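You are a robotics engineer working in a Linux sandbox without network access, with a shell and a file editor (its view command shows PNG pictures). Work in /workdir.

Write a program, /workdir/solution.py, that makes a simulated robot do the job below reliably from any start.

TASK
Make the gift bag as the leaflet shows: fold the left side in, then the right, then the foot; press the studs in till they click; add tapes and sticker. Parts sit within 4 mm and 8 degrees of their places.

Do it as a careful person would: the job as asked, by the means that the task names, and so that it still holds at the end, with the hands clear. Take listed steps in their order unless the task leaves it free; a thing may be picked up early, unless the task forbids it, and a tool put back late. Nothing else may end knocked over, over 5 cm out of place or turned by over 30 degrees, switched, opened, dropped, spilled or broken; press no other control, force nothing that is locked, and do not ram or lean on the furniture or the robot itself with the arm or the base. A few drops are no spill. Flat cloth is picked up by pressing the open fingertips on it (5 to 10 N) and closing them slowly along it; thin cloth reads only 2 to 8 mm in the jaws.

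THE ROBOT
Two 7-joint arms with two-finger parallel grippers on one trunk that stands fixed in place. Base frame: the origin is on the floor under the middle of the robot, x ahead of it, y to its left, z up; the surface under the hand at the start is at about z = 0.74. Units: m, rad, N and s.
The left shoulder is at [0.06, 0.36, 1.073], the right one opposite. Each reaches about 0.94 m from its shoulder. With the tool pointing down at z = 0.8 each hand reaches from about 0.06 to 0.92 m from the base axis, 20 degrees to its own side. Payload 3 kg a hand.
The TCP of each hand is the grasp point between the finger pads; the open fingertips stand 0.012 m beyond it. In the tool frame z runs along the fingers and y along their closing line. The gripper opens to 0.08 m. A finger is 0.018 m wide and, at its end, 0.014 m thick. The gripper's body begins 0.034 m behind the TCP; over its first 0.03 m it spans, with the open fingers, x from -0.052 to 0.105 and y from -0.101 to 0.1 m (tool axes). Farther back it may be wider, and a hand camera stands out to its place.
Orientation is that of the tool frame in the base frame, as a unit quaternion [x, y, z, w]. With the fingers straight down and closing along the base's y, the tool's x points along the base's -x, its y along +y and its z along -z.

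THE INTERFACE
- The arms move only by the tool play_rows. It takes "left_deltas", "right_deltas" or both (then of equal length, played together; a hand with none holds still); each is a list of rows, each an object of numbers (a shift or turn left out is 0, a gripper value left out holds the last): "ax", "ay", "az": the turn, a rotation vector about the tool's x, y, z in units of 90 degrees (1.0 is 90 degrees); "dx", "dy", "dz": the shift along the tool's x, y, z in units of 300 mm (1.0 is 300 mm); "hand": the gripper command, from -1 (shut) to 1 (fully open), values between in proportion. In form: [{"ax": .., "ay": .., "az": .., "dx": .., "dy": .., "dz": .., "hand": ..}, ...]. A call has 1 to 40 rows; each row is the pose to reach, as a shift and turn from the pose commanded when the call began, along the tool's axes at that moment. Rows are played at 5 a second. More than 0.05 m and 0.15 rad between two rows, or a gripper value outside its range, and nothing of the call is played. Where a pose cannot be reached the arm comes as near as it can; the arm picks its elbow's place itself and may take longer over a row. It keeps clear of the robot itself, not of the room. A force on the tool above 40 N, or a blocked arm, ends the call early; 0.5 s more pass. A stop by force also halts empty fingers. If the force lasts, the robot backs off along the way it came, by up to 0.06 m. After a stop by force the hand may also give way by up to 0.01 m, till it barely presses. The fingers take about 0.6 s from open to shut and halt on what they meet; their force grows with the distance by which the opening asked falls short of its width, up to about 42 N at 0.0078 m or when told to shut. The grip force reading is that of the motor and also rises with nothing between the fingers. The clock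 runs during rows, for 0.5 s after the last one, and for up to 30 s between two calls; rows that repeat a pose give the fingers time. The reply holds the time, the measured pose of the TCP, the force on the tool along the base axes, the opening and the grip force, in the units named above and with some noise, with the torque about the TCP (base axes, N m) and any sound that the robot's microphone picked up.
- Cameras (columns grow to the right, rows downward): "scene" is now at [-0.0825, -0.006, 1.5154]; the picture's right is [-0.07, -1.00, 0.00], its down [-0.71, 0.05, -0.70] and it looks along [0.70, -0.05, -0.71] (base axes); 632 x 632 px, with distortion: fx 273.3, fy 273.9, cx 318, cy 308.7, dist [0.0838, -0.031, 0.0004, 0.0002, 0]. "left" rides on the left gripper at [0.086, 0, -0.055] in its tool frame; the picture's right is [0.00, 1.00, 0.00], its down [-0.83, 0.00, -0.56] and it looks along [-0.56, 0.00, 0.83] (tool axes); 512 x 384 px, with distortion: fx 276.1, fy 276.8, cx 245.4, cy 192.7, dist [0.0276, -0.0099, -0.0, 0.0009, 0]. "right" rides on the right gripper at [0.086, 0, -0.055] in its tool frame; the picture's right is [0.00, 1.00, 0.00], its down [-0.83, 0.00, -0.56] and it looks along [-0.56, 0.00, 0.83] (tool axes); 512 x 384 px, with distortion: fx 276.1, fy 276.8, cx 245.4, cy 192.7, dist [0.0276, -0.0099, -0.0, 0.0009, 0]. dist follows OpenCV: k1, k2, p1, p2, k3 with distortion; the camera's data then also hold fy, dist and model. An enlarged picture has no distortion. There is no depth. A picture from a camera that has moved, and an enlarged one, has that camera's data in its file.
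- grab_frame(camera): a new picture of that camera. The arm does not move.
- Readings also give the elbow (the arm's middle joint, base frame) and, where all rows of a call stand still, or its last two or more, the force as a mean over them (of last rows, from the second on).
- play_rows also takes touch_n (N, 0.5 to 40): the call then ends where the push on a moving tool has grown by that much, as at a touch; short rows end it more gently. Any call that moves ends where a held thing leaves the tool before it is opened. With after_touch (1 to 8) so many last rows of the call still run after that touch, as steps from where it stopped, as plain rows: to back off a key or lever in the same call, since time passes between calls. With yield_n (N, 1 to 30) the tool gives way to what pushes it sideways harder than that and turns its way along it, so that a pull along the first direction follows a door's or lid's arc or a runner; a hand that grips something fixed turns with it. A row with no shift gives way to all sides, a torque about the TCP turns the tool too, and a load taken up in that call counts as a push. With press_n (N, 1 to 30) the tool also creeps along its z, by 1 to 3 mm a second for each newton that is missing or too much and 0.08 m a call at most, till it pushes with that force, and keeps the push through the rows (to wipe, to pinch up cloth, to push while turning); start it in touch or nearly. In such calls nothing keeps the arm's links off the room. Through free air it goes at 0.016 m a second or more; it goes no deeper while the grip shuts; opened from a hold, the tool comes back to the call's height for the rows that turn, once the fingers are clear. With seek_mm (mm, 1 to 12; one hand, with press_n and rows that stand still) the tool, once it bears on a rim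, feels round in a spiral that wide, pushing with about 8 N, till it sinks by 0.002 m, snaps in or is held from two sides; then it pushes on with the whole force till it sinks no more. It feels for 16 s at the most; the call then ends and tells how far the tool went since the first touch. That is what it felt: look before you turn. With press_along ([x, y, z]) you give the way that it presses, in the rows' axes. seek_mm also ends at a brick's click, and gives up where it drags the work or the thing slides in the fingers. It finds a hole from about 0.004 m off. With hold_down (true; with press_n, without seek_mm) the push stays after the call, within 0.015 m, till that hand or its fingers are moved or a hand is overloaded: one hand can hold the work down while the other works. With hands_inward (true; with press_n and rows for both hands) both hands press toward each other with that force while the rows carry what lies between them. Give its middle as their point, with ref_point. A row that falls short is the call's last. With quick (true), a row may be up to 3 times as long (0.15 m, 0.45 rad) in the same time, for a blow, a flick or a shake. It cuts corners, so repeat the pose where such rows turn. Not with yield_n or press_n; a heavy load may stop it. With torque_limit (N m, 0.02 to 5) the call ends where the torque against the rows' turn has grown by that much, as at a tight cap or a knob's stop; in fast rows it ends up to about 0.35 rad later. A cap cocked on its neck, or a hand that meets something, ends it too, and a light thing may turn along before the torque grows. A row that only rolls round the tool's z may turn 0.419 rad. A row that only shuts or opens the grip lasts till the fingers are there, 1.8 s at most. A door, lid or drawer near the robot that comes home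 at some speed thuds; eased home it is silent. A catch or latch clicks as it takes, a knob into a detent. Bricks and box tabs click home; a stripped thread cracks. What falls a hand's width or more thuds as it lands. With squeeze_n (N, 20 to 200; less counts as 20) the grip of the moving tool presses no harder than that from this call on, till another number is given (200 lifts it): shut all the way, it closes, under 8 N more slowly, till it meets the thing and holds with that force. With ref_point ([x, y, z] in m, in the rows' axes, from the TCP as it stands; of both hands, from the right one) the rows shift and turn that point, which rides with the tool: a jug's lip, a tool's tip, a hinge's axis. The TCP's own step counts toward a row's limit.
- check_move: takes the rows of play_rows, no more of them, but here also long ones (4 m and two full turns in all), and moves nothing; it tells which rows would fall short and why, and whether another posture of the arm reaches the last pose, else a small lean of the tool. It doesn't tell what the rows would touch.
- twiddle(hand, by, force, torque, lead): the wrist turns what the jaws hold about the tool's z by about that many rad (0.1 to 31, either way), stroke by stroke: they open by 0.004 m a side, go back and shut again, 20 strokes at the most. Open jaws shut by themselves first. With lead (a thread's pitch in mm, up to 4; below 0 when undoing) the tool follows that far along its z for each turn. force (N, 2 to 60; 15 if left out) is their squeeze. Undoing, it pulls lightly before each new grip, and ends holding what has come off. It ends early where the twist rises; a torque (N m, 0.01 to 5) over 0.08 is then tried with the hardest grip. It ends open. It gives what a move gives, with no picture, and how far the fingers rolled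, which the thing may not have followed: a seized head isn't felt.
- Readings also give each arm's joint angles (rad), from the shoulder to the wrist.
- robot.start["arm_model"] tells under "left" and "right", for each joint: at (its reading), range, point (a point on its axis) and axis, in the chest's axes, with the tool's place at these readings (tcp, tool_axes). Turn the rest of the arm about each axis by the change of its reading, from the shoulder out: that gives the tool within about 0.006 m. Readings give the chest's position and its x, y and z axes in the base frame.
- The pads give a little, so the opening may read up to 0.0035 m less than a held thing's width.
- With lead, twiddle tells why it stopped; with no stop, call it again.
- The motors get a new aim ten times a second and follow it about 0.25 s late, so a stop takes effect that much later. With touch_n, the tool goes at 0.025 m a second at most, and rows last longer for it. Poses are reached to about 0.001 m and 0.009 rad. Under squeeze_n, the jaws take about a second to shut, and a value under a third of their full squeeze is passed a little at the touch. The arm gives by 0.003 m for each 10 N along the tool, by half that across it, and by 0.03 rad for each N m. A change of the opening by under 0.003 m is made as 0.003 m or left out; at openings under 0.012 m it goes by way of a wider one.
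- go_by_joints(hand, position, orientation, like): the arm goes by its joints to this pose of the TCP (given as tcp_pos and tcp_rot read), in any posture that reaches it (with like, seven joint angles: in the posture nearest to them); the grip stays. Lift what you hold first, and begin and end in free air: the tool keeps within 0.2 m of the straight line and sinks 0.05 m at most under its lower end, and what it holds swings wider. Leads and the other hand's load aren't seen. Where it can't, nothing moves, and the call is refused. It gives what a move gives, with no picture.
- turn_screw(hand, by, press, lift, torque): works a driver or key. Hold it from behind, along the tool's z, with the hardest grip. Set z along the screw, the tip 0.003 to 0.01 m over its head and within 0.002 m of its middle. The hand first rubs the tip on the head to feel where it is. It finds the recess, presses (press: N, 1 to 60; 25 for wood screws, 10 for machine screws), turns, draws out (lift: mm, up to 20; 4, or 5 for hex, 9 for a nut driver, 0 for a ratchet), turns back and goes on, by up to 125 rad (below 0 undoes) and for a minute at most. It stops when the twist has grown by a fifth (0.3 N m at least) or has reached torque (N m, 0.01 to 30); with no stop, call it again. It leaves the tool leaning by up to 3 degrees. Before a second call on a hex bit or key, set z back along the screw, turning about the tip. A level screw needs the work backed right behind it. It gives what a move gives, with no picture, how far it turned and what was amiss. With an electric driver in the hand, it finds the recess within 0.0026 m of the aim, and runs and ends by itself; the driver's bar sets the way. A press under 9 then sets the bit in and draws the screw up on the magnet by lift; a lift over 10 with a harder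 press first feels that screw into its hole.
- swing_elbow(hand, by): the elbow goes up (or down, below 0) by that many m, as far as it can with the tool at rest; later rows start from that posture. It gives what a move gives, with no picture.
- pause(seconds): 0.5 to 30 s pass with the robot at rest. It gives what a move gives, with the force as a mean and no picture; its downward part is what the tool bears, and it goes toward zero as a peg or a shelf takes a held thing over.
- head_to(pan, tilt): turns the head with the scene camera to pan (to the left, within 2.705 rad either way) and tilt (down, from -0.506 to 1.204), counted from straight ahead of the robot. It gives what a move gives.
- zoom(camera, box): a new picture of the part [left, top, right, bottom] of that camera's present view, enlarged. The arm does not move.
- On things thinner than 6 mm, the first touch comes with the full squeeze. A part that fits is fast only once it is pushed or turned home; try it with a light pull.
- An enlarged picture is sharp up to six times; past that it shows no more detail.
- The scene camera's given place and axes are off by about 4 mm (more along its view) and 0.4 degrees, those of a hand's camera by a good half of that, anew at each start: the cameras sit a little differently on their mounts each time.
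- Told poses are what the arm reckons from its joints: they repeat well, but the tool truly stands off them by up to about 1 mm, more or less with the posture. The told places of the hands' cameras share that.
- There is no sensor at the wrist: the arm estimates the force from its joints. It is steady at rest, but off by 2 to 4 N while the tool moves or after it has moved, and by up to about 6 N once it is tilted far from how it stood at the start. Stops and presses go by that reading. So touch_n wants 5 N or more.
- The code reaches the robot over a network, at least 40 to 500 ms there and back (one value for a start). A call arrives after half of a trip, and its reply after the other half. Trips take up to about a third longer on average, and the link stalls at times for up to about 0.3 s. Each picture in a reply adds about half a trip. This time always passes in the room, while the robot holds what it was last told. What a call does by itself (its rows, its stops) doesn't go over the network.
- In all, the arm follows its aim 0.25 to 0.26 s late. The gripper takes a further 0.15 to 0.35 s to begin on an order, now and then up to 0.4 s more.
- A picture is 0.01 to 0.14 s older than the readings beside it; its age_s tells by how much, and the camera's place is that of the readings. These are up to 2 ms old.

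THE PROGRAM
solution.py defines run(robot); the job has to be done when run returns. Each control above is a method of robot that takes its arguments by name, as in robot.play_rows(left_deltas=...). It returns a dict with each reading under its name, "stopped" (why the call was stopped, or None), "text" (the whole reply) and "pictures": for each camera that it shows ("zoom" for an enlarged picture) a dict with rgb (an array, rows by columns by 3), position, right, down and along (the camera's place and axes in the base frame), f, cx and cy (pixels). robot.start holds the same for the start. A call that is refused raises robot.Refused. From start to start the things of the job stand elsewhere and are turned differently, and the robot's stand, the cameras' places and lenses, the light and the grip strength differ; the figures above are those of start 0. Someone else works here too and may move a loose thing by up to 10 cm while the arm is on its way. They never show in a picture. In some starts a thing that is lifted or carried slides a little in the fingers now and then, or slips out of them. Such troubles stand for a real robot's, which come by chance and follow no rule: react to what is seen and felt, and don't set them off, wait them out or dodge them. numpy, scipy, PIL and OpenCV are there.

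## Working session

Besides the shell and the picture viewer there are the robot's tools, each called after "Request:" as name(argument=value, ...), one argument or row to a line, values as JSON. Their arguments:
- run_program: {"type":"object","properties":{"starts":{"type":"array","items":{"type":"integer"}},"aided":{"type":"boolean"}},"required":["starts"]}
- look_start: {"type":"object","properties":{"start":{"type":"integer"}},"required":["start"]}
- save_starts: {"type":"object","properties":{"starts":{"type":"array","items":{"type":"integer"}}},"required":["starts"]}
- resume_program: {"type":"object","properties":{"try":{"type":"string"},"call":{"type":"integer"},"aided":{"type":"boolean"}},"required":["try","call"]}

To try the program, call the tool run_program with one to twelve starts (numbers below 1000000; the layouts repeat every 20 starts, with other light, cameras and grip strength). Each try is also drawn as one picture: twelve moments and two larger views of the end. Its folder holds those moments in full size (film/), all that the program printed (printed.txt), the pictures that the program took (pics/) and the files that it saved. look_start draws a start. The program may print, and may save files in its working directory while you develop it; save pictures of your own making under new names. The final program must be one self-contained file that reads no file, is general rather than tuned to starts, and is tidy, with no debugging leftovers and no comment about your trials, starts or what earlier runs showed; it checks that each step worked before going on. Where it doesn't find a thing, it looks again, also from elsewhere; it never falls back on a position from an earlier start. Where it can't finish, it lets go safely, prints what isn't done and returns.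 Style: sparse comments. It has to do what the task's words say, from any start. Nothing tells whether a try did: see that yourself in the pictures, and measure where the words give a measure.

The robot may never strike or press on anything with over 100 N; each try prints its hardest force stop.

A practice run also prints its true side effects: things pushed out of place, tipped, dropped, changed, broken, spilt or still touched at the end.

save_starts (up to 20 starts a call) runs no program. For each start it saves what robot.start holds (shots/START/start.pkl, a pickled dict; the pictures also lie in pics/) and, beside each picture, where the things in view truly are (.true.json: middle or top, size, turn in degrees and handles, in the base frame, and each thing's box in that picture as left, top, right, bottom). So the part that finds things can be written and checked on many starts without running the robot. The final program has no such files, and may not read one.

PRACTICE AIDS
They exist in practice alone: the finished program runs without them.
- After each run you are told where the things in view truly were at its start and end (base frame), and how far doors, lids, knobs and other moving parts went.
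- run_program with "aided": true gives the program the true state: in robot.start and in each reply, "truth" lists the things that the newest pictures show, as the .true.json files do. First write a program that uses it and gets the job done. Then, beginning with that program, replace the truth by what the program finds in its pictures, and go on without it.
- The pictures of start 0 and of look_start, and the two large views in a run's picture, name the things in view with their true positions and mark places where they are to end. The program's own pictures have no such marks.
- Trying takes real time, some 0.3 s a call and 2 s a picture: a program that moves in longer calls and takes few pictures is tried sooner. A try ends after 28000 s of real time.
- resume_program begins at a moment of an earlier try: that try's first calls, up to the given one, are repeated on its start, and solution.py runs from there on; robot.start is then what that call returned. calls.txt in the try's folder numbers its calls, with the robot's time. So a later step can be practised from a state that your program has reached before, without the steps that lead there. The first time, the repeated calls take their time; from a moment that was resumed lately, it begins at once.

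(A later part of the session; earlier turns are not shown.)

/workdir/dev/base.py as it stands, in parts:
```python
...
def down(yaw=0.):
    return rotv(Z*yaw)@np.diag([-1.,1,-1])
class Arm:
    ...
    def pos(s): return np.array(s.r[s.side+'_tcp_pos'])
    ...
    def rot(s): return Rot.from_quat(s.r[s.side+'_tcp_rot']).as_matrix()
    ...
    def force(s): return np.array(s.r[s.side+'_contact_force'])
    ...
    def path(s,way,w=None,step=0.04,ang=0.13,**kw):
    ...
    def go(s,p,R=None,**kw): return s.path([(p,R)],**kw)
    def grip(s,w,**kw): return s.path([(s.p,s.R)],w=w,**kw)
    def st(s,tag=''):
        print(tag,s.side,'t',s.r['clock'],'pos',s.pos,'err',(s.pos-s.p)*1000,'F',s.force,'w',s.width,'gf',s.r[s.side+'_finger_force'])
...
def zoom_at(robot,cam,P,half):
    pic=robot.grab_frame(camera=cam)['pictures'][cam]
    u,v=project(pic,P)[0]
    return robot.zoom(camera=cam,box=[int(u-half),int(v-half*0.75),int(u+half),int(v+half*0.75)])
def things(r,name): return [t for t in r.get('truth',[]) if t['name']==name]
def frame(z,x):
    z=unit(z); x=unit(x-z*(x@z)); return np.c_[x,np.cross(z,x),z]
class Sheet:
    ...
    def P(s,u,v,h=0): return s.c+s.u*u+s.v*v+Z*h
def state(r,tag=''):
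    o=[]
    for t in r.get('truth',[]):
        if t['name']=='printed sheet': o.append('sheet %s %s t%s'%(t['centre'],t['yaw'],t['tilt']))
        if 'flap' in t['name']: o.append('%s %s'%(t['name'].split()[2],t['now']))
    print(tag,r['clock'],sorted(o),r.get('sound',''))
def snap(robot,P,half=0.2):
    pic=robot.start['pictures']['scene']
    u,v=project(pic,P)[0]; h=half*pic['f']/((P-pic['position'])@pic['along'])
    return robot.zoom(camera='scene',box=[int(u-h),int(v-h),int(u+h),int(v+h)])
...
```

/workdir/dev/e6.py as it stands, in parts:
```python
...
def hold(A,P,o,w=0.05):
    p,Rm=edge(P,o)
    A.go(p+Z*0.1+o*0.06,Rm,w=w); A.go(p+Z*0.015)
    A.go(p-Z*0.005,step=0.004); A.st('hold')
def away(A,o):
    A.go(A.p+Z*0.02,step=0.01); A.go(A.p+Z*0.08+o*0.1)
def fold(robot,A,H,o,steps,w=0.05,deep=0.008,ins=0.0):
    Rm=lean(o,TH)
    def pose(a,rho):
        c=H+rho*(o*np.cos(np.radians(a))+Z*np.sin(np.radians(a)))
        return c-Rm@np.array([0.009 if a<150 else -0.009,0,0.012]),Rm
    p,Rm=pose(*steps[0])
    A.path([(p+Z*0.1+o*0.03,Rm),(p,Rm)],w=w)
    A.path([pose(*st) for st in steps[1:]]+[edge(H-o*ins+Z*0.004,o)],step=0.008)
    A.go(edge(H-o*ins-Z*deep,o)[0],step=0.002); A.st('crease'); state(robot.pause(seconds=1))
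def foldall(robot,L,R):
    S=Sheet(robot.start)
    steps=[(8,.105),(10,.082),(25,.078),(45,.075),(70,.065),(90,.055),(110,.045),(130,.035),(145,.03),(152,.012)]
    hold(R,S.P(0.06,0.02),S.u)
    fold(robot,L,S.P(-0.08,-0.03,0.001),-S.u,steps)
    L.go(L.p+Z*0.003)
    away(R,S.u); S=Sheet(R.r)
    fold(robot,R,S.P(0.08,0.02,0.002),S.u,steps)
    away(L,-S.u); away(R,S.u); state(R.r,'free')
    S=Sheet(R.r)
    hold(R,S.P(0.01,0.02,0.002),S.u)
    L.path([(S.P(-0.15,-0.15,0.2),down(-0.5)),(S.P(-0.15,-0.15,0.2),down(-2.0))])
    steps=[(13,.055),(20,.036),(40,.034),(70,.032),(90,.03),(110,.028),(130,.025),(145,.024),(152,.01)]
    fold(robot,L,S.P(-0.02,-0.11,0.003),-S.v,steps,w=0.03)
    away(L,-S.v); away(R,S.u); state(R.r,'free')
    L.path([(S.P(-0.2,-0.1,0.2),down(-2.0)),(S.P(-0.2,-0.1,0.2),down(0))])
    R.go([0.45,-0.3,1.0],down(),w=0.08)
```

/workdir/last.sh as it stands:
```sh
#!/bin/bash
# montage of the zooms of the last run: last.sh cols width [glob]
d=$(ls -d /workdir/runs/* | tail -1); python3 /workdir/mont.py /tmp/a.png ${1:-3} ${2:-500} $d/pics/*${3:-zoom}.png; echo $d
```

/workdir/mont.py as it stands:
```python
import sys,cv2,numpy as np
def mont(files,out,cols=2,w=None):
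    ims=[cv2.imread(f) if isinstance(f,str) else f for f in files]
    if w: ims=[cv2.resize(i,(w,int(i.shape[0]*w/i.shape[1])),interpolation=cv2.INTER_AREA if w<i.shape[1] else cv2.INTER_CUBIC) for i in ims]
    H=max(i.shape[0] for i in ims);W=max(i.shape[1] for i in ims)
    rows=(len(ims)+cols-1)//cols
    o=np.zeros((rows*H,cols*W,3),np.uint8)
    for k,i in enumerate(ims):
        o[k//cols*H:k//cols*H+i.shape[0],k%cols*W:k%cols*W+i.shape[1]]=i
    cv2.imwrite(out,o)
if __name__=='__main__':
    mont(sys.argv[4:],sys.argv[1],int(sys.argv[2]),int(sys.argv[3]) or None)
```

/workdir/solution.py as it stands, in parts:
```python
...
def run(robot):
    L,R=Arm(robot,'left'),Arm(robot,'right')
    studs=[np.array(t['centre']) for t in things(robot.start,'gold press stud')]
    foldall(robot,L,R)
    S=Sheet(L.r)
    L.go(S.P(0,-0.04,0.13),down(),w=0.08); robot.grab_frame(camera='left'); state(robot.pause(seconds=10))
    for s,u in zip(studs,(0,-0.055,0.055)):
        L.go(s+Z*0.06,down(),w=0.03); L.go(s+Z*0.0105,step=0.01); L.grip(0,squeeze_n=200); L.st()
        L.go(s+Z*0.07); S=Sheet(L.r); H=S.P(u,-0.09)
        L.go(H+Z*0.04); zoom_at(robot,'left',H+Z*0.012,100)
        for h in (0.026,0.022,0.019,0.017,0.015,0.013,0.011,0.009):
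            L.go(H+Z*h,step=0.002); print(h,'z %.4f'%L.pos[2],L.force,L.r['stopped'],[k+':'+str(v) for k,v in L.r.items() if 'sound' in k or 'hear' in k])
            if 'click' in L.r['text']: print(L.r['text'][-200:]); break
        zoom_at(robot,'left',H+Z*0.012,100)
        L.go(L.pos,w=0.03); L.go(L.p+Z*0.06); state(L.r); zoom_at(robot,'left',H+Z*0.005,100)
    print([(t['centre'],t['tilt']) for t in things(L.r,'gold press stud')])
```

View /tmp/a.png

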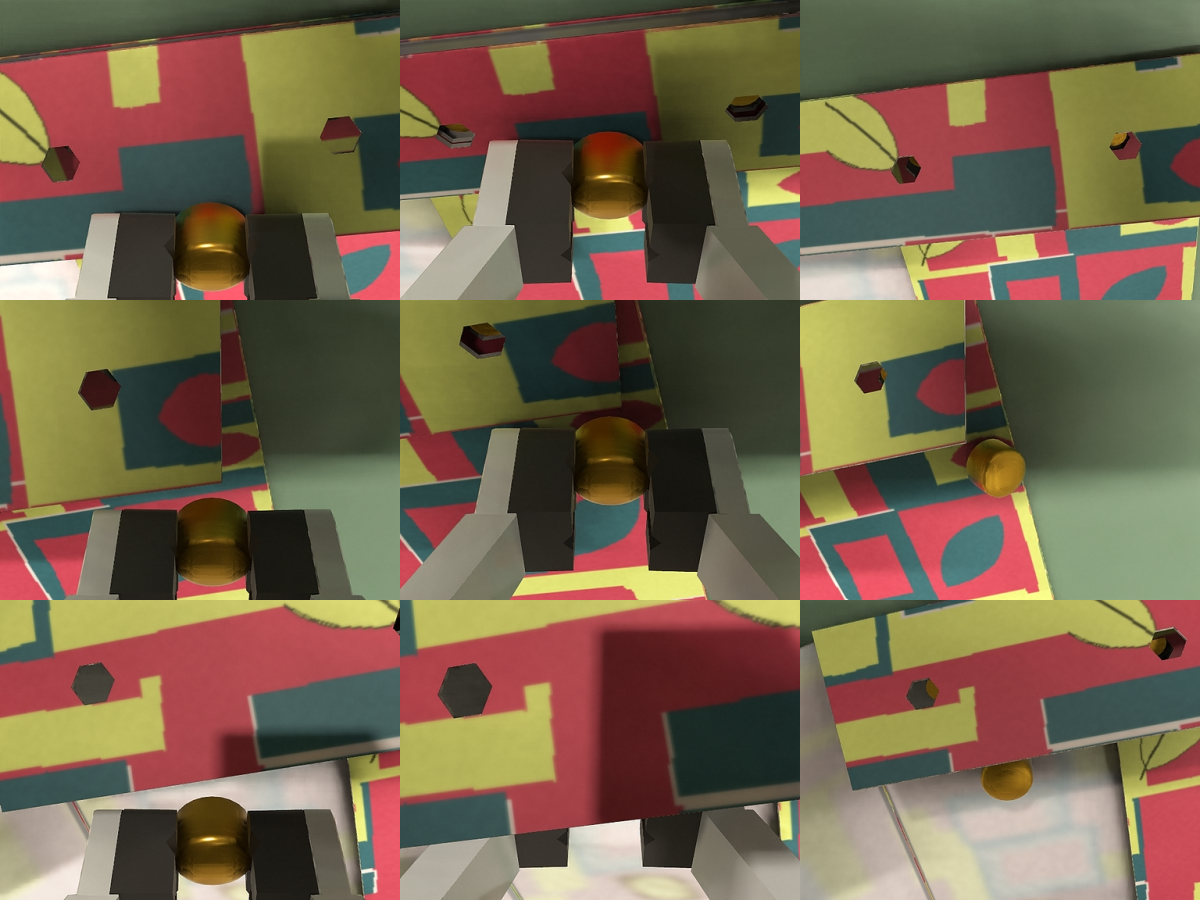

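```bash
cd /workdir
python3 - <<'E'
s=open('dev/e6.py').read()
s=s.replace("ins=0.0)","ins=0.006)").replace("""    L.go(L.p+Z*0.003)
    away(R,S.u); S=Sheet(R.r)
""","""    away(L,-S.u); away(R,S.u); S=Sheet(R.r)
    hold(L,S.P(-0.055,-0.03,0.001),-S.u)
""").replace("    away(L,-S.u); away(R,S.u); state(R.r,'free')","    away(R,S.u); away(L,-S.u); state(L.r,'free')").replace("S=Sheet(R.r)\n    hold(R,S.P(0.01","S=Sheet(L.r)\n    hold(R,S.P(0.01").replace("steps,w=0.03)","steps,w=0.03,ins=0.003)")
open('dev/e6.py','w').write(s)
E
cat > dev/e9.py <<'E'
def run(robot):
    L,R=Arm(robot,'left'),Arm(robot,'right')
    foldall(robot,L,R)
    S=Sheet(L.r)
    L.go(S.P(0,-0.04,0.13),down(),w=0.08); robot.grab_frame(camera='left')
    for k in range(3): state(robot.pause(seconds=20))
    snap(robot,S.c,0.14)
E
cat dev/base.py dev/e6.py dev/e9.py > solution.py
```

```text
(no output)
```

Request:
run_program(
  starts=[4],
  aided=true,
)

```text
start 4: the program ran to its end; ended at 144 s after 42 calls; force stops 0; side effects: none; picture: runs/015_start4/film.png
truly, at the start (base frame, m): printed sheet middle [0.562, 0.043, 0.74], turned -88.0 degrees; white tape strip middle [0.464, -0.299, 0.785], turned -120.0 degrees; white tape strip middle [0.516, -0.329, 0.785], turned -120.0 degrees; purple sticker middle [0.573, -0.36, 0.786], turned -120.0 degrees; gold press stud middle [0.484, 0.315, 0.747], turned 121.0 degrees; gold press stud middle [0.643, 0.352, 0.747], turned 152.0 degrees; gold press stud middle [0.661, 0.234, 0.747], turned -44.0 degrees; printed sheet right flap middle [0.569, -0.081, 0.756], turned to 19.7 degrees (shut 180.0, open 0.0); leaflet middle [0.826, -0.002, 0.873], turned -90.0 degrees; printed sheet left flap middle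 [0.559, 0.166, 0.756], turned to 19.7 degrees (shut 180.0, open 0.0); stud holder middle [0.568, 0.29, 0.748], turned -90.0 degrees; tape strip holder middle [0.51, -0.349, 0.762], turned -120.0 degrees; printed sheet foot flap middle [0.435, 0.037, 0.751], turned to 32.0 degrees (shut 180.0, open 0.0)
truly, at the end (base frame, m): printed sheet middle [0.564, 0.042, 0.74], turned -88.0 degrees; white tape strip middle [0.464, -0.299, 0.785], turned -120.0 degrees; white tape strip middle [0.516, -0.329, 0.785], turned -120.0 degrees; purple sticker middle [0.573, -0.36, 0.786], turned -120.0 degrees; gold press stud middle [0.661, 0.234, 0.747], turned -44.0 degrees; printed sheet foot flap middle [0.472, 0.038, 0.749], turned to 166.0 degrees (shut 180.0, open 0.0); printed sheet right flap middle [0.567, 0.008, 0.744], turned to 179.4 degrees (shut 180.0, open 0.0); printed sheet left flap middle [0.564, 0.076, 0.742], turned to 179.3 degrees (shut 180.0, open 0.0); tape strip holder middle [0.51, -0.349, 0.762], turned -120.0 degrees; stud holder middle [0.568, 0.29, 0.748], turned -90.0 degrees; leaflet middle [0.826, -0.002, 0.873], turned -90.0 degrees
truly, parts that move: printed sheet right flap turns from 180 (shut) to 0 (open) degrees: 19.7 at the start, 19.7 to 180.3 on the way, 179.4 at the end; printed sheet left flap turns from 180 (shut) to 0 (open) degrees: 19.7 at the start, 19.7 to 180.3 on the way, 179.3 at the end; printed sheet foot flap turns from 180 (shut) to 0 (open) degrees: 32 at the start, 32 to 180.3 on the way, 166 at the end
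hold right t 6.2 pos [ 0.5839 -0.0161  0.7559] err [-0.1647 -0.3237  4.908 ] F [-4.  -3.  13.7] w 0.05 gf 0.1
crease left t 18.2 pos [0.5293 0.1145 0.7573] err [-0.1528 -0.9188  8.308 ] F [-4.4 -0.9 20.8] w 0.05 gf 0.1
 19.7 ['foot 32.0', 'left 180.3', 'right 19.7', 'sheet [0.563, 0.043, 0.74] -88.0 t0'] 
hold left t 28.8 pos [0.5314 0.0967 0.7573] err [0.2841 0.2696 5.308 ] F [-3.9 -0.5 14.3] w 0.0502 gf 0.3
crease right t 38.3 pos [ 0.5859 -0.0288  0.7585] err [0.3467 0.9678 8.508 ] F [-5.5  0.2 19.1] w 0.05 gf 0.0
 39.9 ['foot 32.0', 'left 180.3', 'right 180.3', 'sheet [0.565, 0.043, 0.74] -88.0 t0'] 
free 45.1 ['foot 32.0', 'left 174.7', 'right 173.3', 'sheet [0.563, 0.044, 0.74] -88.0 t0'] 
hold right t 49.2 pos [0.5836 0.0351 0.7583] err [ 0.2803 -0.0932  5.308 ] F [-3.8 -2.  13.3] w 0.05 gf 0.0
crease left t 64.8 pos [0.4579 0.0604 0.76  ] err [2.0437 0.1293 9.008 ] F [ 1.2  5.2 22. ] w 0.03 gf 0.2
 66.4 ['foot 180.3', 'left 180.1', 'right 180.3', 'sheet [0.564, 0.042, 0.74] -88.0 t0'] 
free 71.5 ['foot 166.0', 'left 179.3', 'right 179.4', 'sheet [0.564, 0.042, 0.74] -88.0 t0'] 
 102.9 ['foot 166.0', 'left 179.3', 'right 179.4', 'sheet [0.564, 0.042, 0.74] -88.0 t0'] 
 123.5 ['foot 166.0', 'left 179.3', 'right 179.4', 'sheet [0.564, 0.042, 0.74] -88.0 t0'] 
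 144.1 ['foot 166.0', 'left 179.3', 'right 179.4', 'sheet [0.564, 0.042, 0.74] -88.0 t0']
```

```bash
cd /workdir; d=$(ls -d runs/*|tail -1); python3 mont.py /tmp/a.png 2 0 $(ls $d/pics/*left.png | tail -1) $d/pics/*zoom.png; tail -6 $d/calls.txt
```

```text
37 82.2 s play_rows
38 82.3 s grab_frame
39 102.9 s pause
40 123.5 s pause
41 144.1 s pause
42 144.1 s zoom
```

View /tmp/a.png

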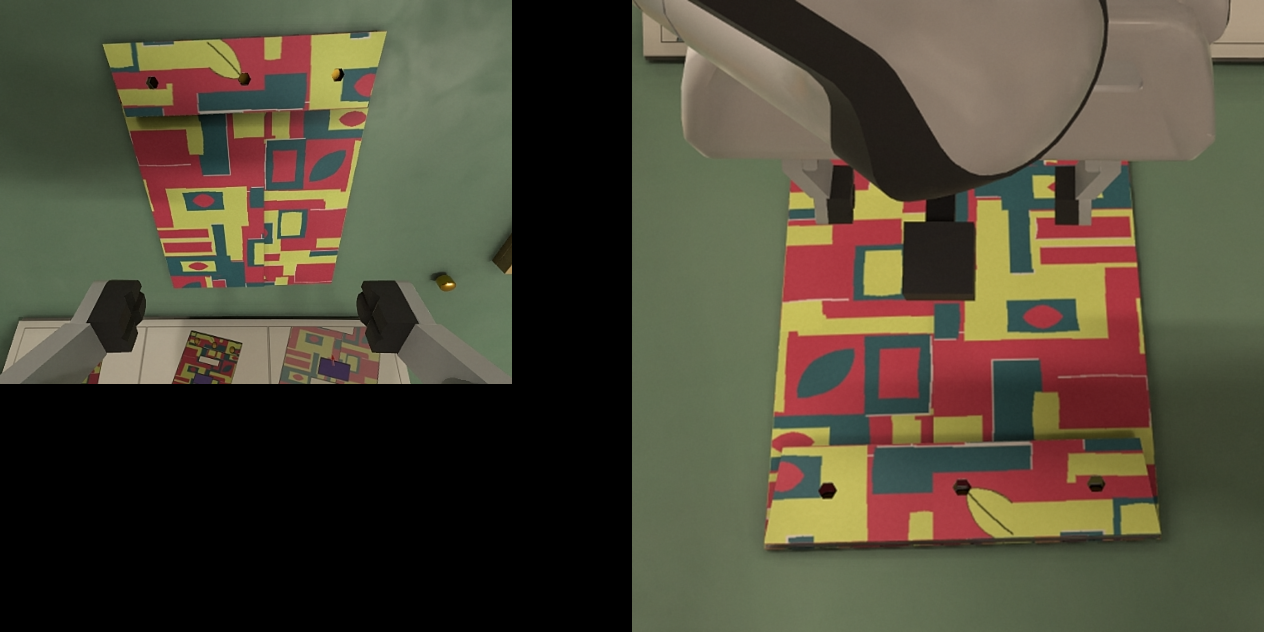

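```bash
cd /workdir
cat > dev/e9.py <<'E'
def run(robot):
    L,R=Arm(robot,'left'),Arm(robot,'right')
    studs=np.array([[0.484,0.315,0.747],[0.643,0.352,0.747],[0.661,0.234,0.747]])
    for s,u in zip(studs,(0,-0.055,0.055)):
        L.go(s+Z*0.08,down(),w=0.03); L.go(s+Z*0.0105,step=0.015); L.grip(0,squeeze_n=200)
        L.go(s+Z*0.08); S=Sheet(L.r); H=S.P(u,-0.09)
        L.path([(H+Z*0.08,None),(H+Z*0.04,None)]); zoom_at(robot,'left',H+Z*0.012,100)
        o=[]
        for h in (0.026,0.022,0.019,0.017,0.015,0.013,0.011,0.009):
            L.go(H+Z*h,step=0.002); o.append('%.1f/%.1f/%.0fN'%(h*1000,L.pos[2]*1000,L.force[2]))
            if 'click' in L.r['text']: o.append([l for l in L.r['text'].split('\n') if 'click' in l]);o.append([k for k,v in L.r.items() if 'click' in str(v)]); break
        print(*o)
        zoom_at(robot,'left',H+Z*0.012,100)
        L.go(L.pos); L.grip(0.03); L.go(L.p+Z*0.06); state(L.r); zoom_at(robot,'left',H+Z*0.005,100)
    L.go(S.P(0,-0.04,0.13),down(),w=0.08); r=robot.grab_frame(camera='left')
    print([(t['centre'],t['tilt']) for t in things(r,'gold press stud')])
E
cat dev/base.py dev/e6.py dev/e9.py > solution.py
```

```text
(no output)
```

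Request:
resume_program(
  try="015_start4",
  call=38,
  aided=true,
)

```text
start 4: the program ran to its end; ended at 147 s after 68 calls; force stops 0; side effects: none; picture: runs/016_start4/film.png
truly, at the start (base frame, m): printed sheet middle [0.562, 0.043, 0.74], turned -88.0 degrees; white tape strip middle [0.464, -0.299, 0.785], turned -120.0 degrees; white tape strip middle [0.516, -0.329, 0.785], turned -120.0 degrees; purple sticker middle [0.573, -0.36, 0.786], turned -120.0 degrees; gold press stud middle [0.484, 0.315, 0.747], turned 121.0 degrees; gold press stud middle [0.643, 0.352, 0.747], turned 152.0 degrees; gold press stud middle [0.661, 0.234, 0.747], turned -44.0 degrees; printed sheet right flap middle [0.569, -0.081, 0.756], turned to 19.7 degrees (shut 180.0, open 0.0); leaflet middle [0.826, -0.002, 0.873], turned -90.0 degrees; printed sheet left flap middle [0.559, 0.166, 0.756], turned to 19.7 degrees (shut 180.0, open 0.0); stud holder middle [0.568, 0.29, 0.748], turned -90.0 degrees; tape strip holder middle [0.51, -0.349, 0.762], turned -120.0 degrees; printed sheet foot flap middle [0.435, 0.037, 0.751], turned to 32.0 degrees (shut 180.0, open 0.0)
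truly, at the end (base frame, m): printed sheet middle [0.56, 0.041, 0.74], turned -87.0 degrees; white tape strip middle [0.464, -0.299, 0.785], turned -120.0 degrees; white tape strip middle [0.516, -0.329, 0.785], turned -120.0 degrees; purple sticker middle [0.573, -0.36, 0.786], turned -120.0 degrees; gold press stud middle [0.471, 0.036, 0.749], turned 121.0 degrees; gold press stud middle [0.468, 0.091, 0.749], turned 152.0 degrees; gold press stud middle [0.474, -0.019, 0.75], turned -44.0 degrees; printed sheet foot flap middle [0.47, 0.036, 0.745], turned to 179.6 degrees (shut 180.0, open 0.0); printed sheet right flap middle [0.563, 0.007, 0.744], turned to 179.7 degrees (shut 180.0, open 0.0); printed sheet left flap middle [0.559, 0.075, 0.742], turned to 179.6 degrees (shut 180.0, open 0.0); tape strip holder middle [0.51, -0.349, 0.762], turned -120.0 degrees; stud holder middle [0.568, 0.29, 0.748], turned -90.0 degrees; leaflet middle [0.826, -0.002, 0.873], turned -90.0 degrees
truly, parts that move: printed sheet right flap turns from 180 (shut) to 0 (open) degrees: 19.7 at the start, 19.7 to 180.3 on the way, 179.7 at the end; printed sheet left flap turns from 180 (shut) to 0 (open) degrees: 19.7 at the start, 19.7 to 180.3 on the way, 179.6 at the end; printed sheet foot flap turns from 180 (shut) to 0 (open) degrees: 32 at the start, 32 to 180.3 on the way, 179.6 at the end
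26.0/766.6/1N 22.0/763.1/0N 19.0/760.1/1N 17.0/759.6/5N 15.0/759.6/8N 13.0/759.5/12N 11.0/759.3/17N 9.0/758.2/20N
 103.0 ['foot 179.6', 'left 179.6', 'right 179.7', 'sheet [0.562, 0.042, 0.74] -88.0 t0'] 
26.0/767.1/-0N 22.0/762.8/-2N 19.0/760.5/1N 17.0/760.4/5N 15.0/760.6/7N 13.0/760.5/12N 11.0/760.4/17N 9.0/759.2/20N
 124.3 ['foot 179.6', 'left 179.6', 'right 179.7', 'sheet [0.561, 0.042, 0.74] -87.0 t0'] 
26.0/767.2/1N 22.0/763.0/1N 19.0/760.4/1N 17.0/760.3/5N 15.0/760.3/10N 13.0/760.3/14N 11.0/760.2/18N 9.0/760.1/23N
 145.1 ['foot 179.6', 'left 179.6', 'right 179.7', 'sheet [0.56, 0.041, 0.74] -87.0 t0'] 
[([0.471, 0.036, 0.749], 0), ([0.468, 0.091, 0.749], 0), ([0.474, -0.019, 0.75], 0)]
```

```bash
cd /workdir; d=$(./last.sh 3 400); tail -2 $d/calls.txt
```

```text
105 147.0 s play_rows
106 147.1 s grab_frame
```

View /tmp/a.png

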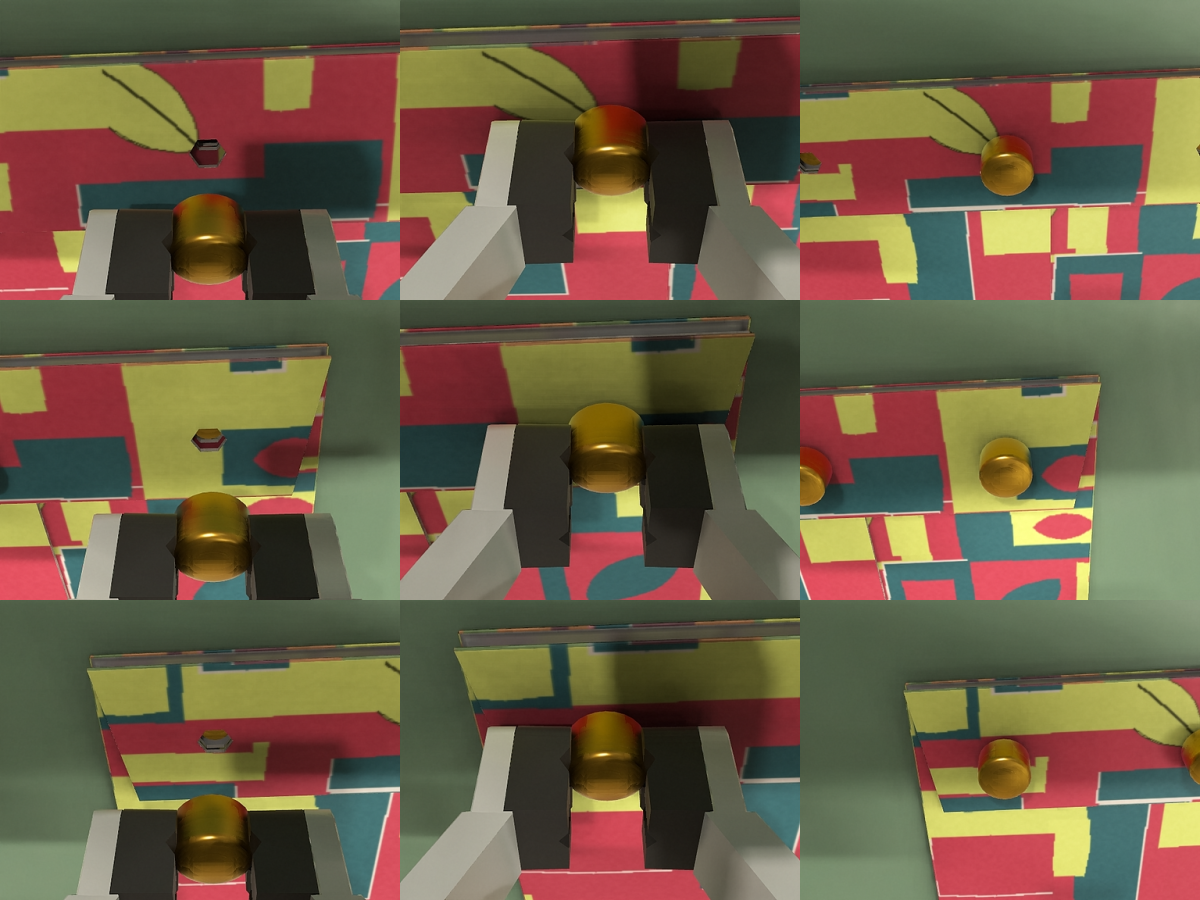

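```bash
cd /workdir
cat > dev/e10.py <<'E'
def run(robot):
    L,R=Arm(robot,'left'),Arm(robot,'right')
    S=Sheet(robot.start); H=S.P(0.055,-0.09)
    L.go(H+Z*0.06,down(),w=0); L.go(H+Z*0.03)
    for h in (0.024,0.021,0.019,0.017,0.015):
        r=L.go(H+Z*h,step=0.002); print(h,L.pos[2],L.force[2],[l for l in r['text'].split('\n') if l.split(':')[0] not in robot.start])
    print(set(r)-set(robot.start))
    L.go(H+Z*0.08); L.go([0.45,0.3,1.0])
    c=np.array([0.464,-0.299,0.785]); a=np.radians(-120); d=np.array([np.cos(a),np.sin(a),0]); n=np.cross(Z,d)
    def tilt(d,th): return frame(-Z*np.cos(np.radians(th))+d*np.sin(np.radians(th)),-np.cross(Z,d))
    Rm=tilt(d,38); p=c-d*0.012+Z*0.003-Rm[:,2]*0.012
    R.go(p-Rm[:,2]*0.06+Z*0.08,Rm,w=0.05); R.go(p-Rm[:,2]*0.04); R.go(p,step=0.01); R.grip(0)
    R.path([(p+Z*0.008,None),(p+Z*0.02+d*0.005,None),(p+Z*0.06+d*0.01,None)],step=0.005)
    S=Sheet(R.r); Rm=tilt(S.u,28)
    def see(tag):
        r=zoom_at(robot,'right',R.pos+R.rot[:,2]*0.02,110); t=min(things(r,'white tape strip'),key=lambda t:abs(t['centre'][1]-0.04))
        q=np.array(t['centre'])-Sheet(r).c; print(tag,round(q@S.u,4),round(q@S.v,4),t['yaw'],t['tilt'],t['foot_top_z'])
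    def at(u,h): return S.P(u,-0.035,0.0025+h)-Rm[:,2]*0.012
    R.go(at(0.013,0.1),Rm); R.go(at(0.013,0.045)); see('over')
    R.go(at(0.013,0.035),step=0.003); see('touch')
    R.go(at(0.004,0.026),step=0.003); see('a')
    R.go(at(-0.003,0.016),step=0.003); see('b')
    R.go(at(-0.006,0.010),step=0.003); R.st(); see('c')
    R.go(R.p+Z*0.002,w=0.01); see('open')
    R.go(R.p-S.u*0.012+Z*0.002,step=0.003); see('back')
    R.go(R.p-S.u*0.015+Z*0.005,step=0.003); see('back')
    R.go(R.p+Z*0.04,step=0.005); see('up'); state(R.r)
E
cat dev/base.py dev/e10.py > solution.py
```

```text
(no output)
```

Request:
resume_program(
  try="016_start4",
  call=106,
  aided=true,
)

```text
start 4: the program ran to its end; ended at 188 s after 42 calls; force stops 0; side effects: seam tape is still touched; picture: runs/017_start4/film.png
truly, at the start (base frame, m): printed sheet middle [0.562, 0.043, 0.74], turned -88.0 degrees; white tape strip middle [0.464, -0.299, 0.785], turned -120.0 degrees; white tape strip middle [0.516, -0.329, 0.785], turned -120.0 degrees; purple sticker middle [0.573, -0.36, 0.786], turned -120.0 degrees; gold press stud middle [0.484, 0.315, 0.747], turned 121.0 degrees; gold press stud middle [0.643, 0.352, 0.747], turned 152.0 degrees; gold press stud middle [0.661, 0.234, 0.747], turned -44.0 degrees; printed sheet right flap middle [0.569, -0.081, 0.756], turned to 19.7 degrees (shut 180.0, open 0.0); leaflet middle [0.826, -0.002, 0.873], turned -90.0 degrees; printed sheet left flap middle [0.559, 0.166, 0.756], turned to 19.7 degrees (shut 180.0, open 0.0); stud holder middle [0.568, 0.29, 0.748], turned -90.0 degrees; tape strip holder middle [0.51, -0.349, 0.762], turned -120.0 degrees; printed sheet foot flap middle [0.435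, 0.037, 0.751], turned to 32.0 degrees (shut 180.0, open 0.0)
truly, at the end (base frame, m): printed sheet middle [0.556, 0.092, 0.767], turned -84.0 degrees; white tape strip middle [0.523, 0.066, 0.797], turned -89.0 degrees; white tape strip middle [0.516, -0.329, 0.785], turned -120.0 degrees; purple sticker middle [0.573, -0.36, 0.786], turned -120.0 degrees; gold press stud middle [0.467, 0.085, 0.774], turned 125.0 degrees; gold press stud middle [0.462, 0.137, 0.756], turned 157.0 degrees; gold press stud middle [0.473, 0.033, 0.792], turned -39.0 degrees; printed sheet right flap middle [0.561, 0.061, 0.78], turned to 179.7 degrees (shut 180.0, open 0.0); printed sheet foot flap middle [0.466, 0.084, 0.771], turned to 179.6 degrees (shut 180.0, open 0.0); printed sheet left flap middle [0.554, 0.124, 0.757], turned to 179.6 degrees (shut 180.0, open 0.0); stud holder middle [0.568, 0.29, 0.748], turned -90.0 degrees; leaflet middle [0.826, -0.002, 0.873], turned -90.0 degrees; tape strip holder middle [0.51, -0.349, 0.762], turned -120.0 degrees
truly, parts that move: printed sheet right flap turns from 180 (shut) to 0 (open) degrees: 19.7 at the start, 19.7 to 179.9 on the way, 179.7 at the end; printed sheet left flap turns from 180 (shut) to 0 (open) degrees: 19.7 at the start, 19.7 to 179.7 on the way, 179.6 at the end; printed sheet foot flap turns from 180 (shut) to 0 (open) degrees: 32 at the start, 32 to 180.3 on the way, 179.6 at the end
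0.024 0.7692 9.1 ["left joints allow a turn about the tool's z of: [5.061, -1.92]"]
0.021 0.769 14.9 ["left joints allow a turn about the tool's z of: [5.061, -1.92]"]
0.019 0.7689 19.7 ["left joints allow a turn about the tool's z of: [5.061, -1.92]"]
0.017 0.768 23.5 ["left joints allow a turn about the tool's z of: [5.061, -1.92]", 'heard: snap']
0.015 0.7679 27.2 ["left joints allow a turn about the tool's z of: [5.061, -1.92]"]
{"left joints allow a turn about the tool's z of"}
over 0.0161 -0.0359 -87.0 68 [0.749, 0.804]
touch 0.0211 -0.0362 -87.0 56 [0.744, 0.794]
a 0.0171 -0.0359 -87.0 42 [0.744, 0.785]
b 0.0121 -0.0357 -87.0 29 [0.744, 0.775]
 right t 179.7 pos [0.5233 0.0507 0.7645] err [-1.1391  0.914   0.4046] F [-1.1  0.8 -0.1] w 0.0 gf 33.3
c 0.0112 -0.0356 -87.0 12 [0.744, 0.768]
open 0.0112 -0.0356 -87.0 11 [0.744, 0.769]
back 0.0122 -0.0347 -85.0 18 [0.744, 0.771]
back 0.0152 -0.0348 -82.0 34 [0.744, 0.775]
up 0.0242 -0.0343 -89.0 89 [0.777, 0.817]
 187.6 ['foot 179.6', 'left 179.6', 'right 179.7', 'sheet [0.556, 0.092, 0.767] -84.0 t19']
```

```bash
cd /workdir; d=$(./last.sh 3 400); tail -2 $d/calls.txt
```

```text
147 187.7 s grab_frame
148 187.8 s zoom
```

View /tmp/a.png

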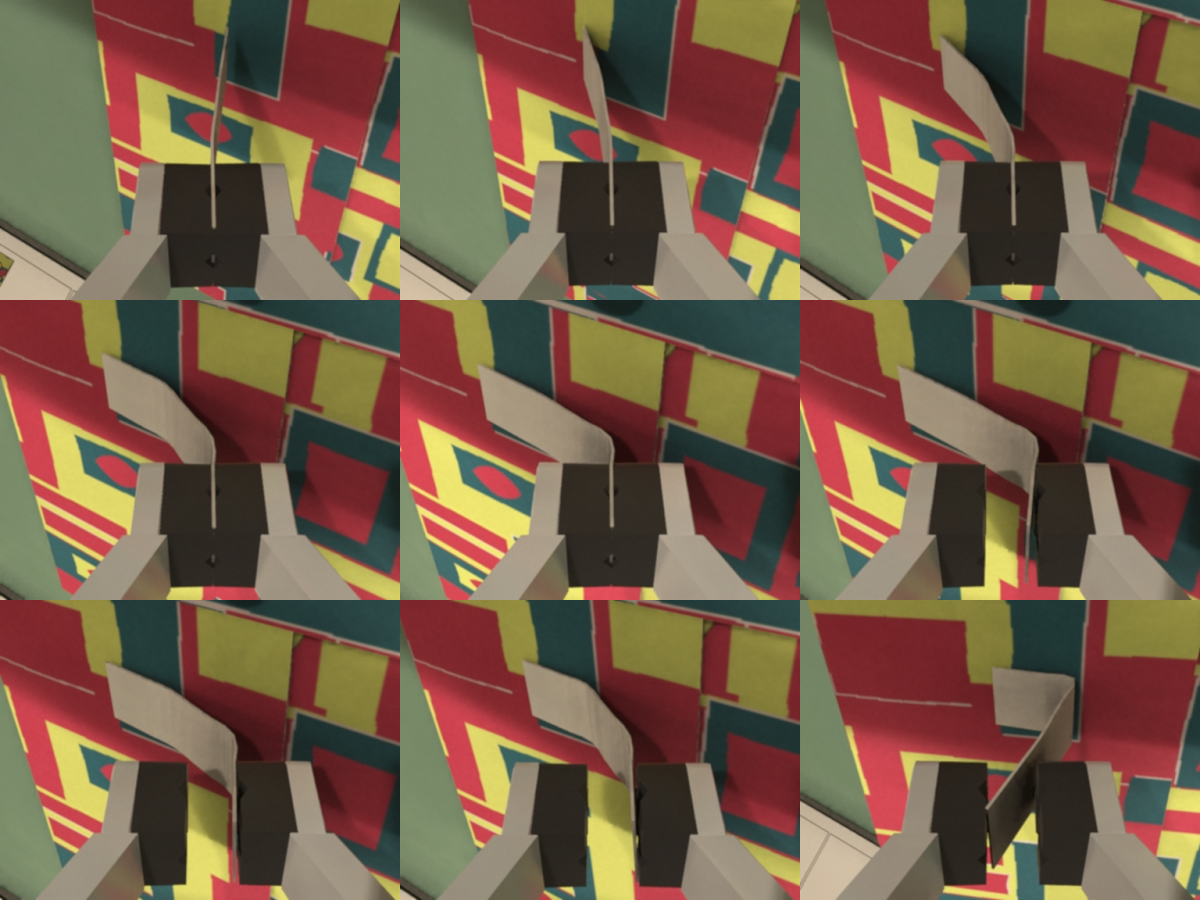

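```bash
cd /workdir
cat > dev/e10.py <<'E'
def tilt(d,th): return frame(-Z*np.cos(np.radians(th))+d*np.sin(np.radians(th)),-np.cross(Z,d))
def tape(robot,R,c,v,name,Lt,seg):
    a=np.radians(-120); d=np.array([np.cos(a),np.sin(a),0]); c=np.array(c)
    Rm=tilt(d,38); hinge=c-d*(Lt/2-seg); p=hinge-Rm[:,2]*0.0135
    R.go(p-Rm[:,2]*0.06+Z*0.08,Rm,w=0.05); R.go(p-Rm[:,2]*0.04); R.go(p,step=0.01); R.grip(0)
    zoom_at(robot,'right',R.pos+R.rot[:,2]*0.02,110)
    R.path([(p+Z*0.008,None),(p+Z*0.02+d*0.005,None),(p+Z*0.06+d*0.01,None)],step=0.005)
    S=Sheet(R.r)
    def see(tag,pic=True):
        r=zoom_at(robot,'right',R.pos+R.rot[:,2]*0.02,130) if pic else R.r
        S2=Sheet(r); t=min(things(r,name),key=lambda t:np.linalg.norm(t['centre']-S2.P(0,v)))
        q=np.array(t['centre'])-S2.c; print(tag,round(q@S2.u,4),round(q@S2.v,4),t['yaw'],t['tilt'],t['foot_top_z'],S2.c[:2],R.force[2])
    rad=Lt-seg-0.0004
    def at(phi,th):
        Rm=tilt(S.u,th); phi=np.radians(phi)
        return S.P(Lt/2-rad*np.cos(phi),v,0.0028+rad*np.sin(phi))-Rm[:,2]*0.0135,Rm
    p,Rm=at(68,28)
    R.path([(p+Z*0.08,Rm),(p+Z*0.01,Rm)])
    R.path([at(68,28),at(55,28),at(42,28),at(30,28),at(18,26)],step=0.004); see('18')
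    R.path([at(10,15),at(3,0)],step=0.003,ang=0.06); see('3')
    R.go(at(0,-2)[0]-Z*0.004,at(0,-2)[1],step=0.002); see('press')
    p=R.p.copy()
    R.grip(0.016); see('open',False)
    R.grip(0.06); see('open')
    R.go(R.p+Z*0.06,step=0.01); see('up'); state(R.r)
def run(robot):
    L,R=Arm(robot,'left'),Arm(robot,'right')
    tape(robot,R,[0.464,-0.299,0.785],-0.035,'white tape strip',0.06,0.02)
    tape(robot,R,[0.573,-0.36,0.7855],0.022,'purple sticker',0.052,0.052/3)
E
cat dev/base.py dev/e10.py > solution.py
```

```text
(no output)
```

Request:
resume_program(
  try="017_start4",
  call=115,
  aided=true,
)

```text
start 4: the program ran to its end; ended at 214 s after 48 calls; force stops 0; side effects: none; picture: runs/018_start4/film.png
truly, at the start (base frame, m): printed sheet middle [0.562, 0.043, 0.74], turned -88.0 degrees; white tape strip middle [0.464, -0.299, 0.785], turned -120.0 degrees; white tape strip middle [0.516, -0.329, 0.785], turned -120.0 degrees; purple sticker middle [0.573, -0.36, 0.786], turned -120.0 degrees; gold press stud middle [0.484, 0.315, 0.747], turned 121.0 degrees; gold press stud middle [0.643, 0.352, 0.747], turned 152.0 degrees; gold press stud middle [0.661, 0.234, 0.747], turned -44.0 degrees; printed sheet right flap middle [0.569, -0.081, 0.756], turned to 19.7 degrees (shut 180.0, open 0.0); leaflet middle [0.826, -0.002, 0.873], turned -90.0 degrees; printed sheet left flap middle [0.559, 0.166, 0.756], turned to 19.7 degrees (shut 180.0, open 0.0); stud holder middle [0.568, 0.29, 0.748], turned -90.0 degrees; tape strip holder middle [0.51, -0.349, 0.762], turned -120.0 degrees; printed sheet foot flap middle [0.435, 0.037, 0.751], turned to 32.0 degrees (shut 180.0, open 0.0)
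truly, at the end (base frame, m): printed sheet middle [0.564, -0.008, 0.74], turned -89.0 degrees; white tape strip middle [0.529, -0.011, 0.744], turned -89.0 degrees; white tape strip middle [0.516, -0.329, 0.785], turned -120.0 degrees; purple sticker middle [0.586, -0.008, 0.744], turned -89.0 degrees; gold press stud middle [0.475, -0.009, 0.749], turned 119.0 degrees; gold press stud middle [0.475, 0.046, 0.749], turned 150.0 degrees; gold press stud middle [0.476, -0.064, 0.749], turned -46.0 degrees; printed sheet left flap middle [0.565, 0.026, 0.742], turned to 179.6 degrees (shut 180.0, open 0.0); printed sheet right flap middle [0.566, -0.042, 0.744], turned to 179.7 degrees (shut 180.0, open 0.0); printed sheet foot flap middle [0.474, -0.009, 0.745], turned to 179.6 degrees (shut 180.0, open 0.0); leaflet middle [0.826, -0.002, 0.873], turned -90.0 degrees; stud holder middle [0.568, 0.29, 0.748], turned -90.0 degrees; tape strip holder middle [0.51, -0.349, 0.762], turned -120.0 degrees
truly, parts that move: printed sheet right flap turns from 180 (shut) to 0 (open) degrees: 19.7 at the start, 19.7 to 180.3 on the way, 179.7 at the end; printed sheet left flap turns from 180 (shut) to 0 (open) degrees: 19.7 at the start, 19.7 to 180.1 on the way, 179.6 at the end; printed sheet foot flap turns from 180 (shut) to 0 (open) degrees: 32 at the start, 32 to 180 on the way, 179.6 at the end
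18 0.0052 -0.0353 -87.0 30 [0.744, 0.775] [0.56 0.04] 2.0
3 0.0082 -0.0345 -87.0 3 [0.744, 0.768] [0.56  0.039] 0.3
press 0.0092 -0.0355 -87.0 2 [0.743, 0.764] [0.561 0.04 ] 5.5
open 0.0042 -0.0353 -87.0 0 [0.743, 0.757] [0.561 0.035] 0.5
open 0.0022 -0.0352 -87.0 0 [0.743, 0.744] [0.562 0.014] 1.4
up 0.0022 -0.0352 -87.0 0 [0.744, 0.745] [0.562 0.014] 0.3
 186.1 ['foot 179.6', 'left 179.6', 'right 179.7', 'sheet [0.562, 0.014, 0.74] -87.0 t0'] 
18 0.0051 0.0218 -87.0 27 [0.744, 0.77] [0.562 0.014] 1.0
3 0.0081 0.0216 -87.0 4 [0.744, 0.763] [0.562 0.014] -0.4
press 0.0082 0.0226 -87.0 7 [0.743, 0.761] [0.562 0.015] 7.4
open 0.0002 0.022 -87.0 0 [0.744, 0.745] [0.563 0.006] 0.4
open 0.0004 0.022 -89.0 0 [0.743, 0.744] [ 0.564 -0.008] 0.4
up 0.0004 0.022 -89.0 0 [0.744, 0.745] [ 0.564 -0.008] -0.4
 213.4 ['foot 179.6', 'left 179.6', 'right 179.7', 'sheet [0.564, -0.008, 0.74] -89.0 t0']
```

```bash
cd /workdir; d=$(./last.sh 4 360); tail -2 $d/calls.txt
```

```text
162 213.5 s grab_frame
163 213.6 s zoom
```

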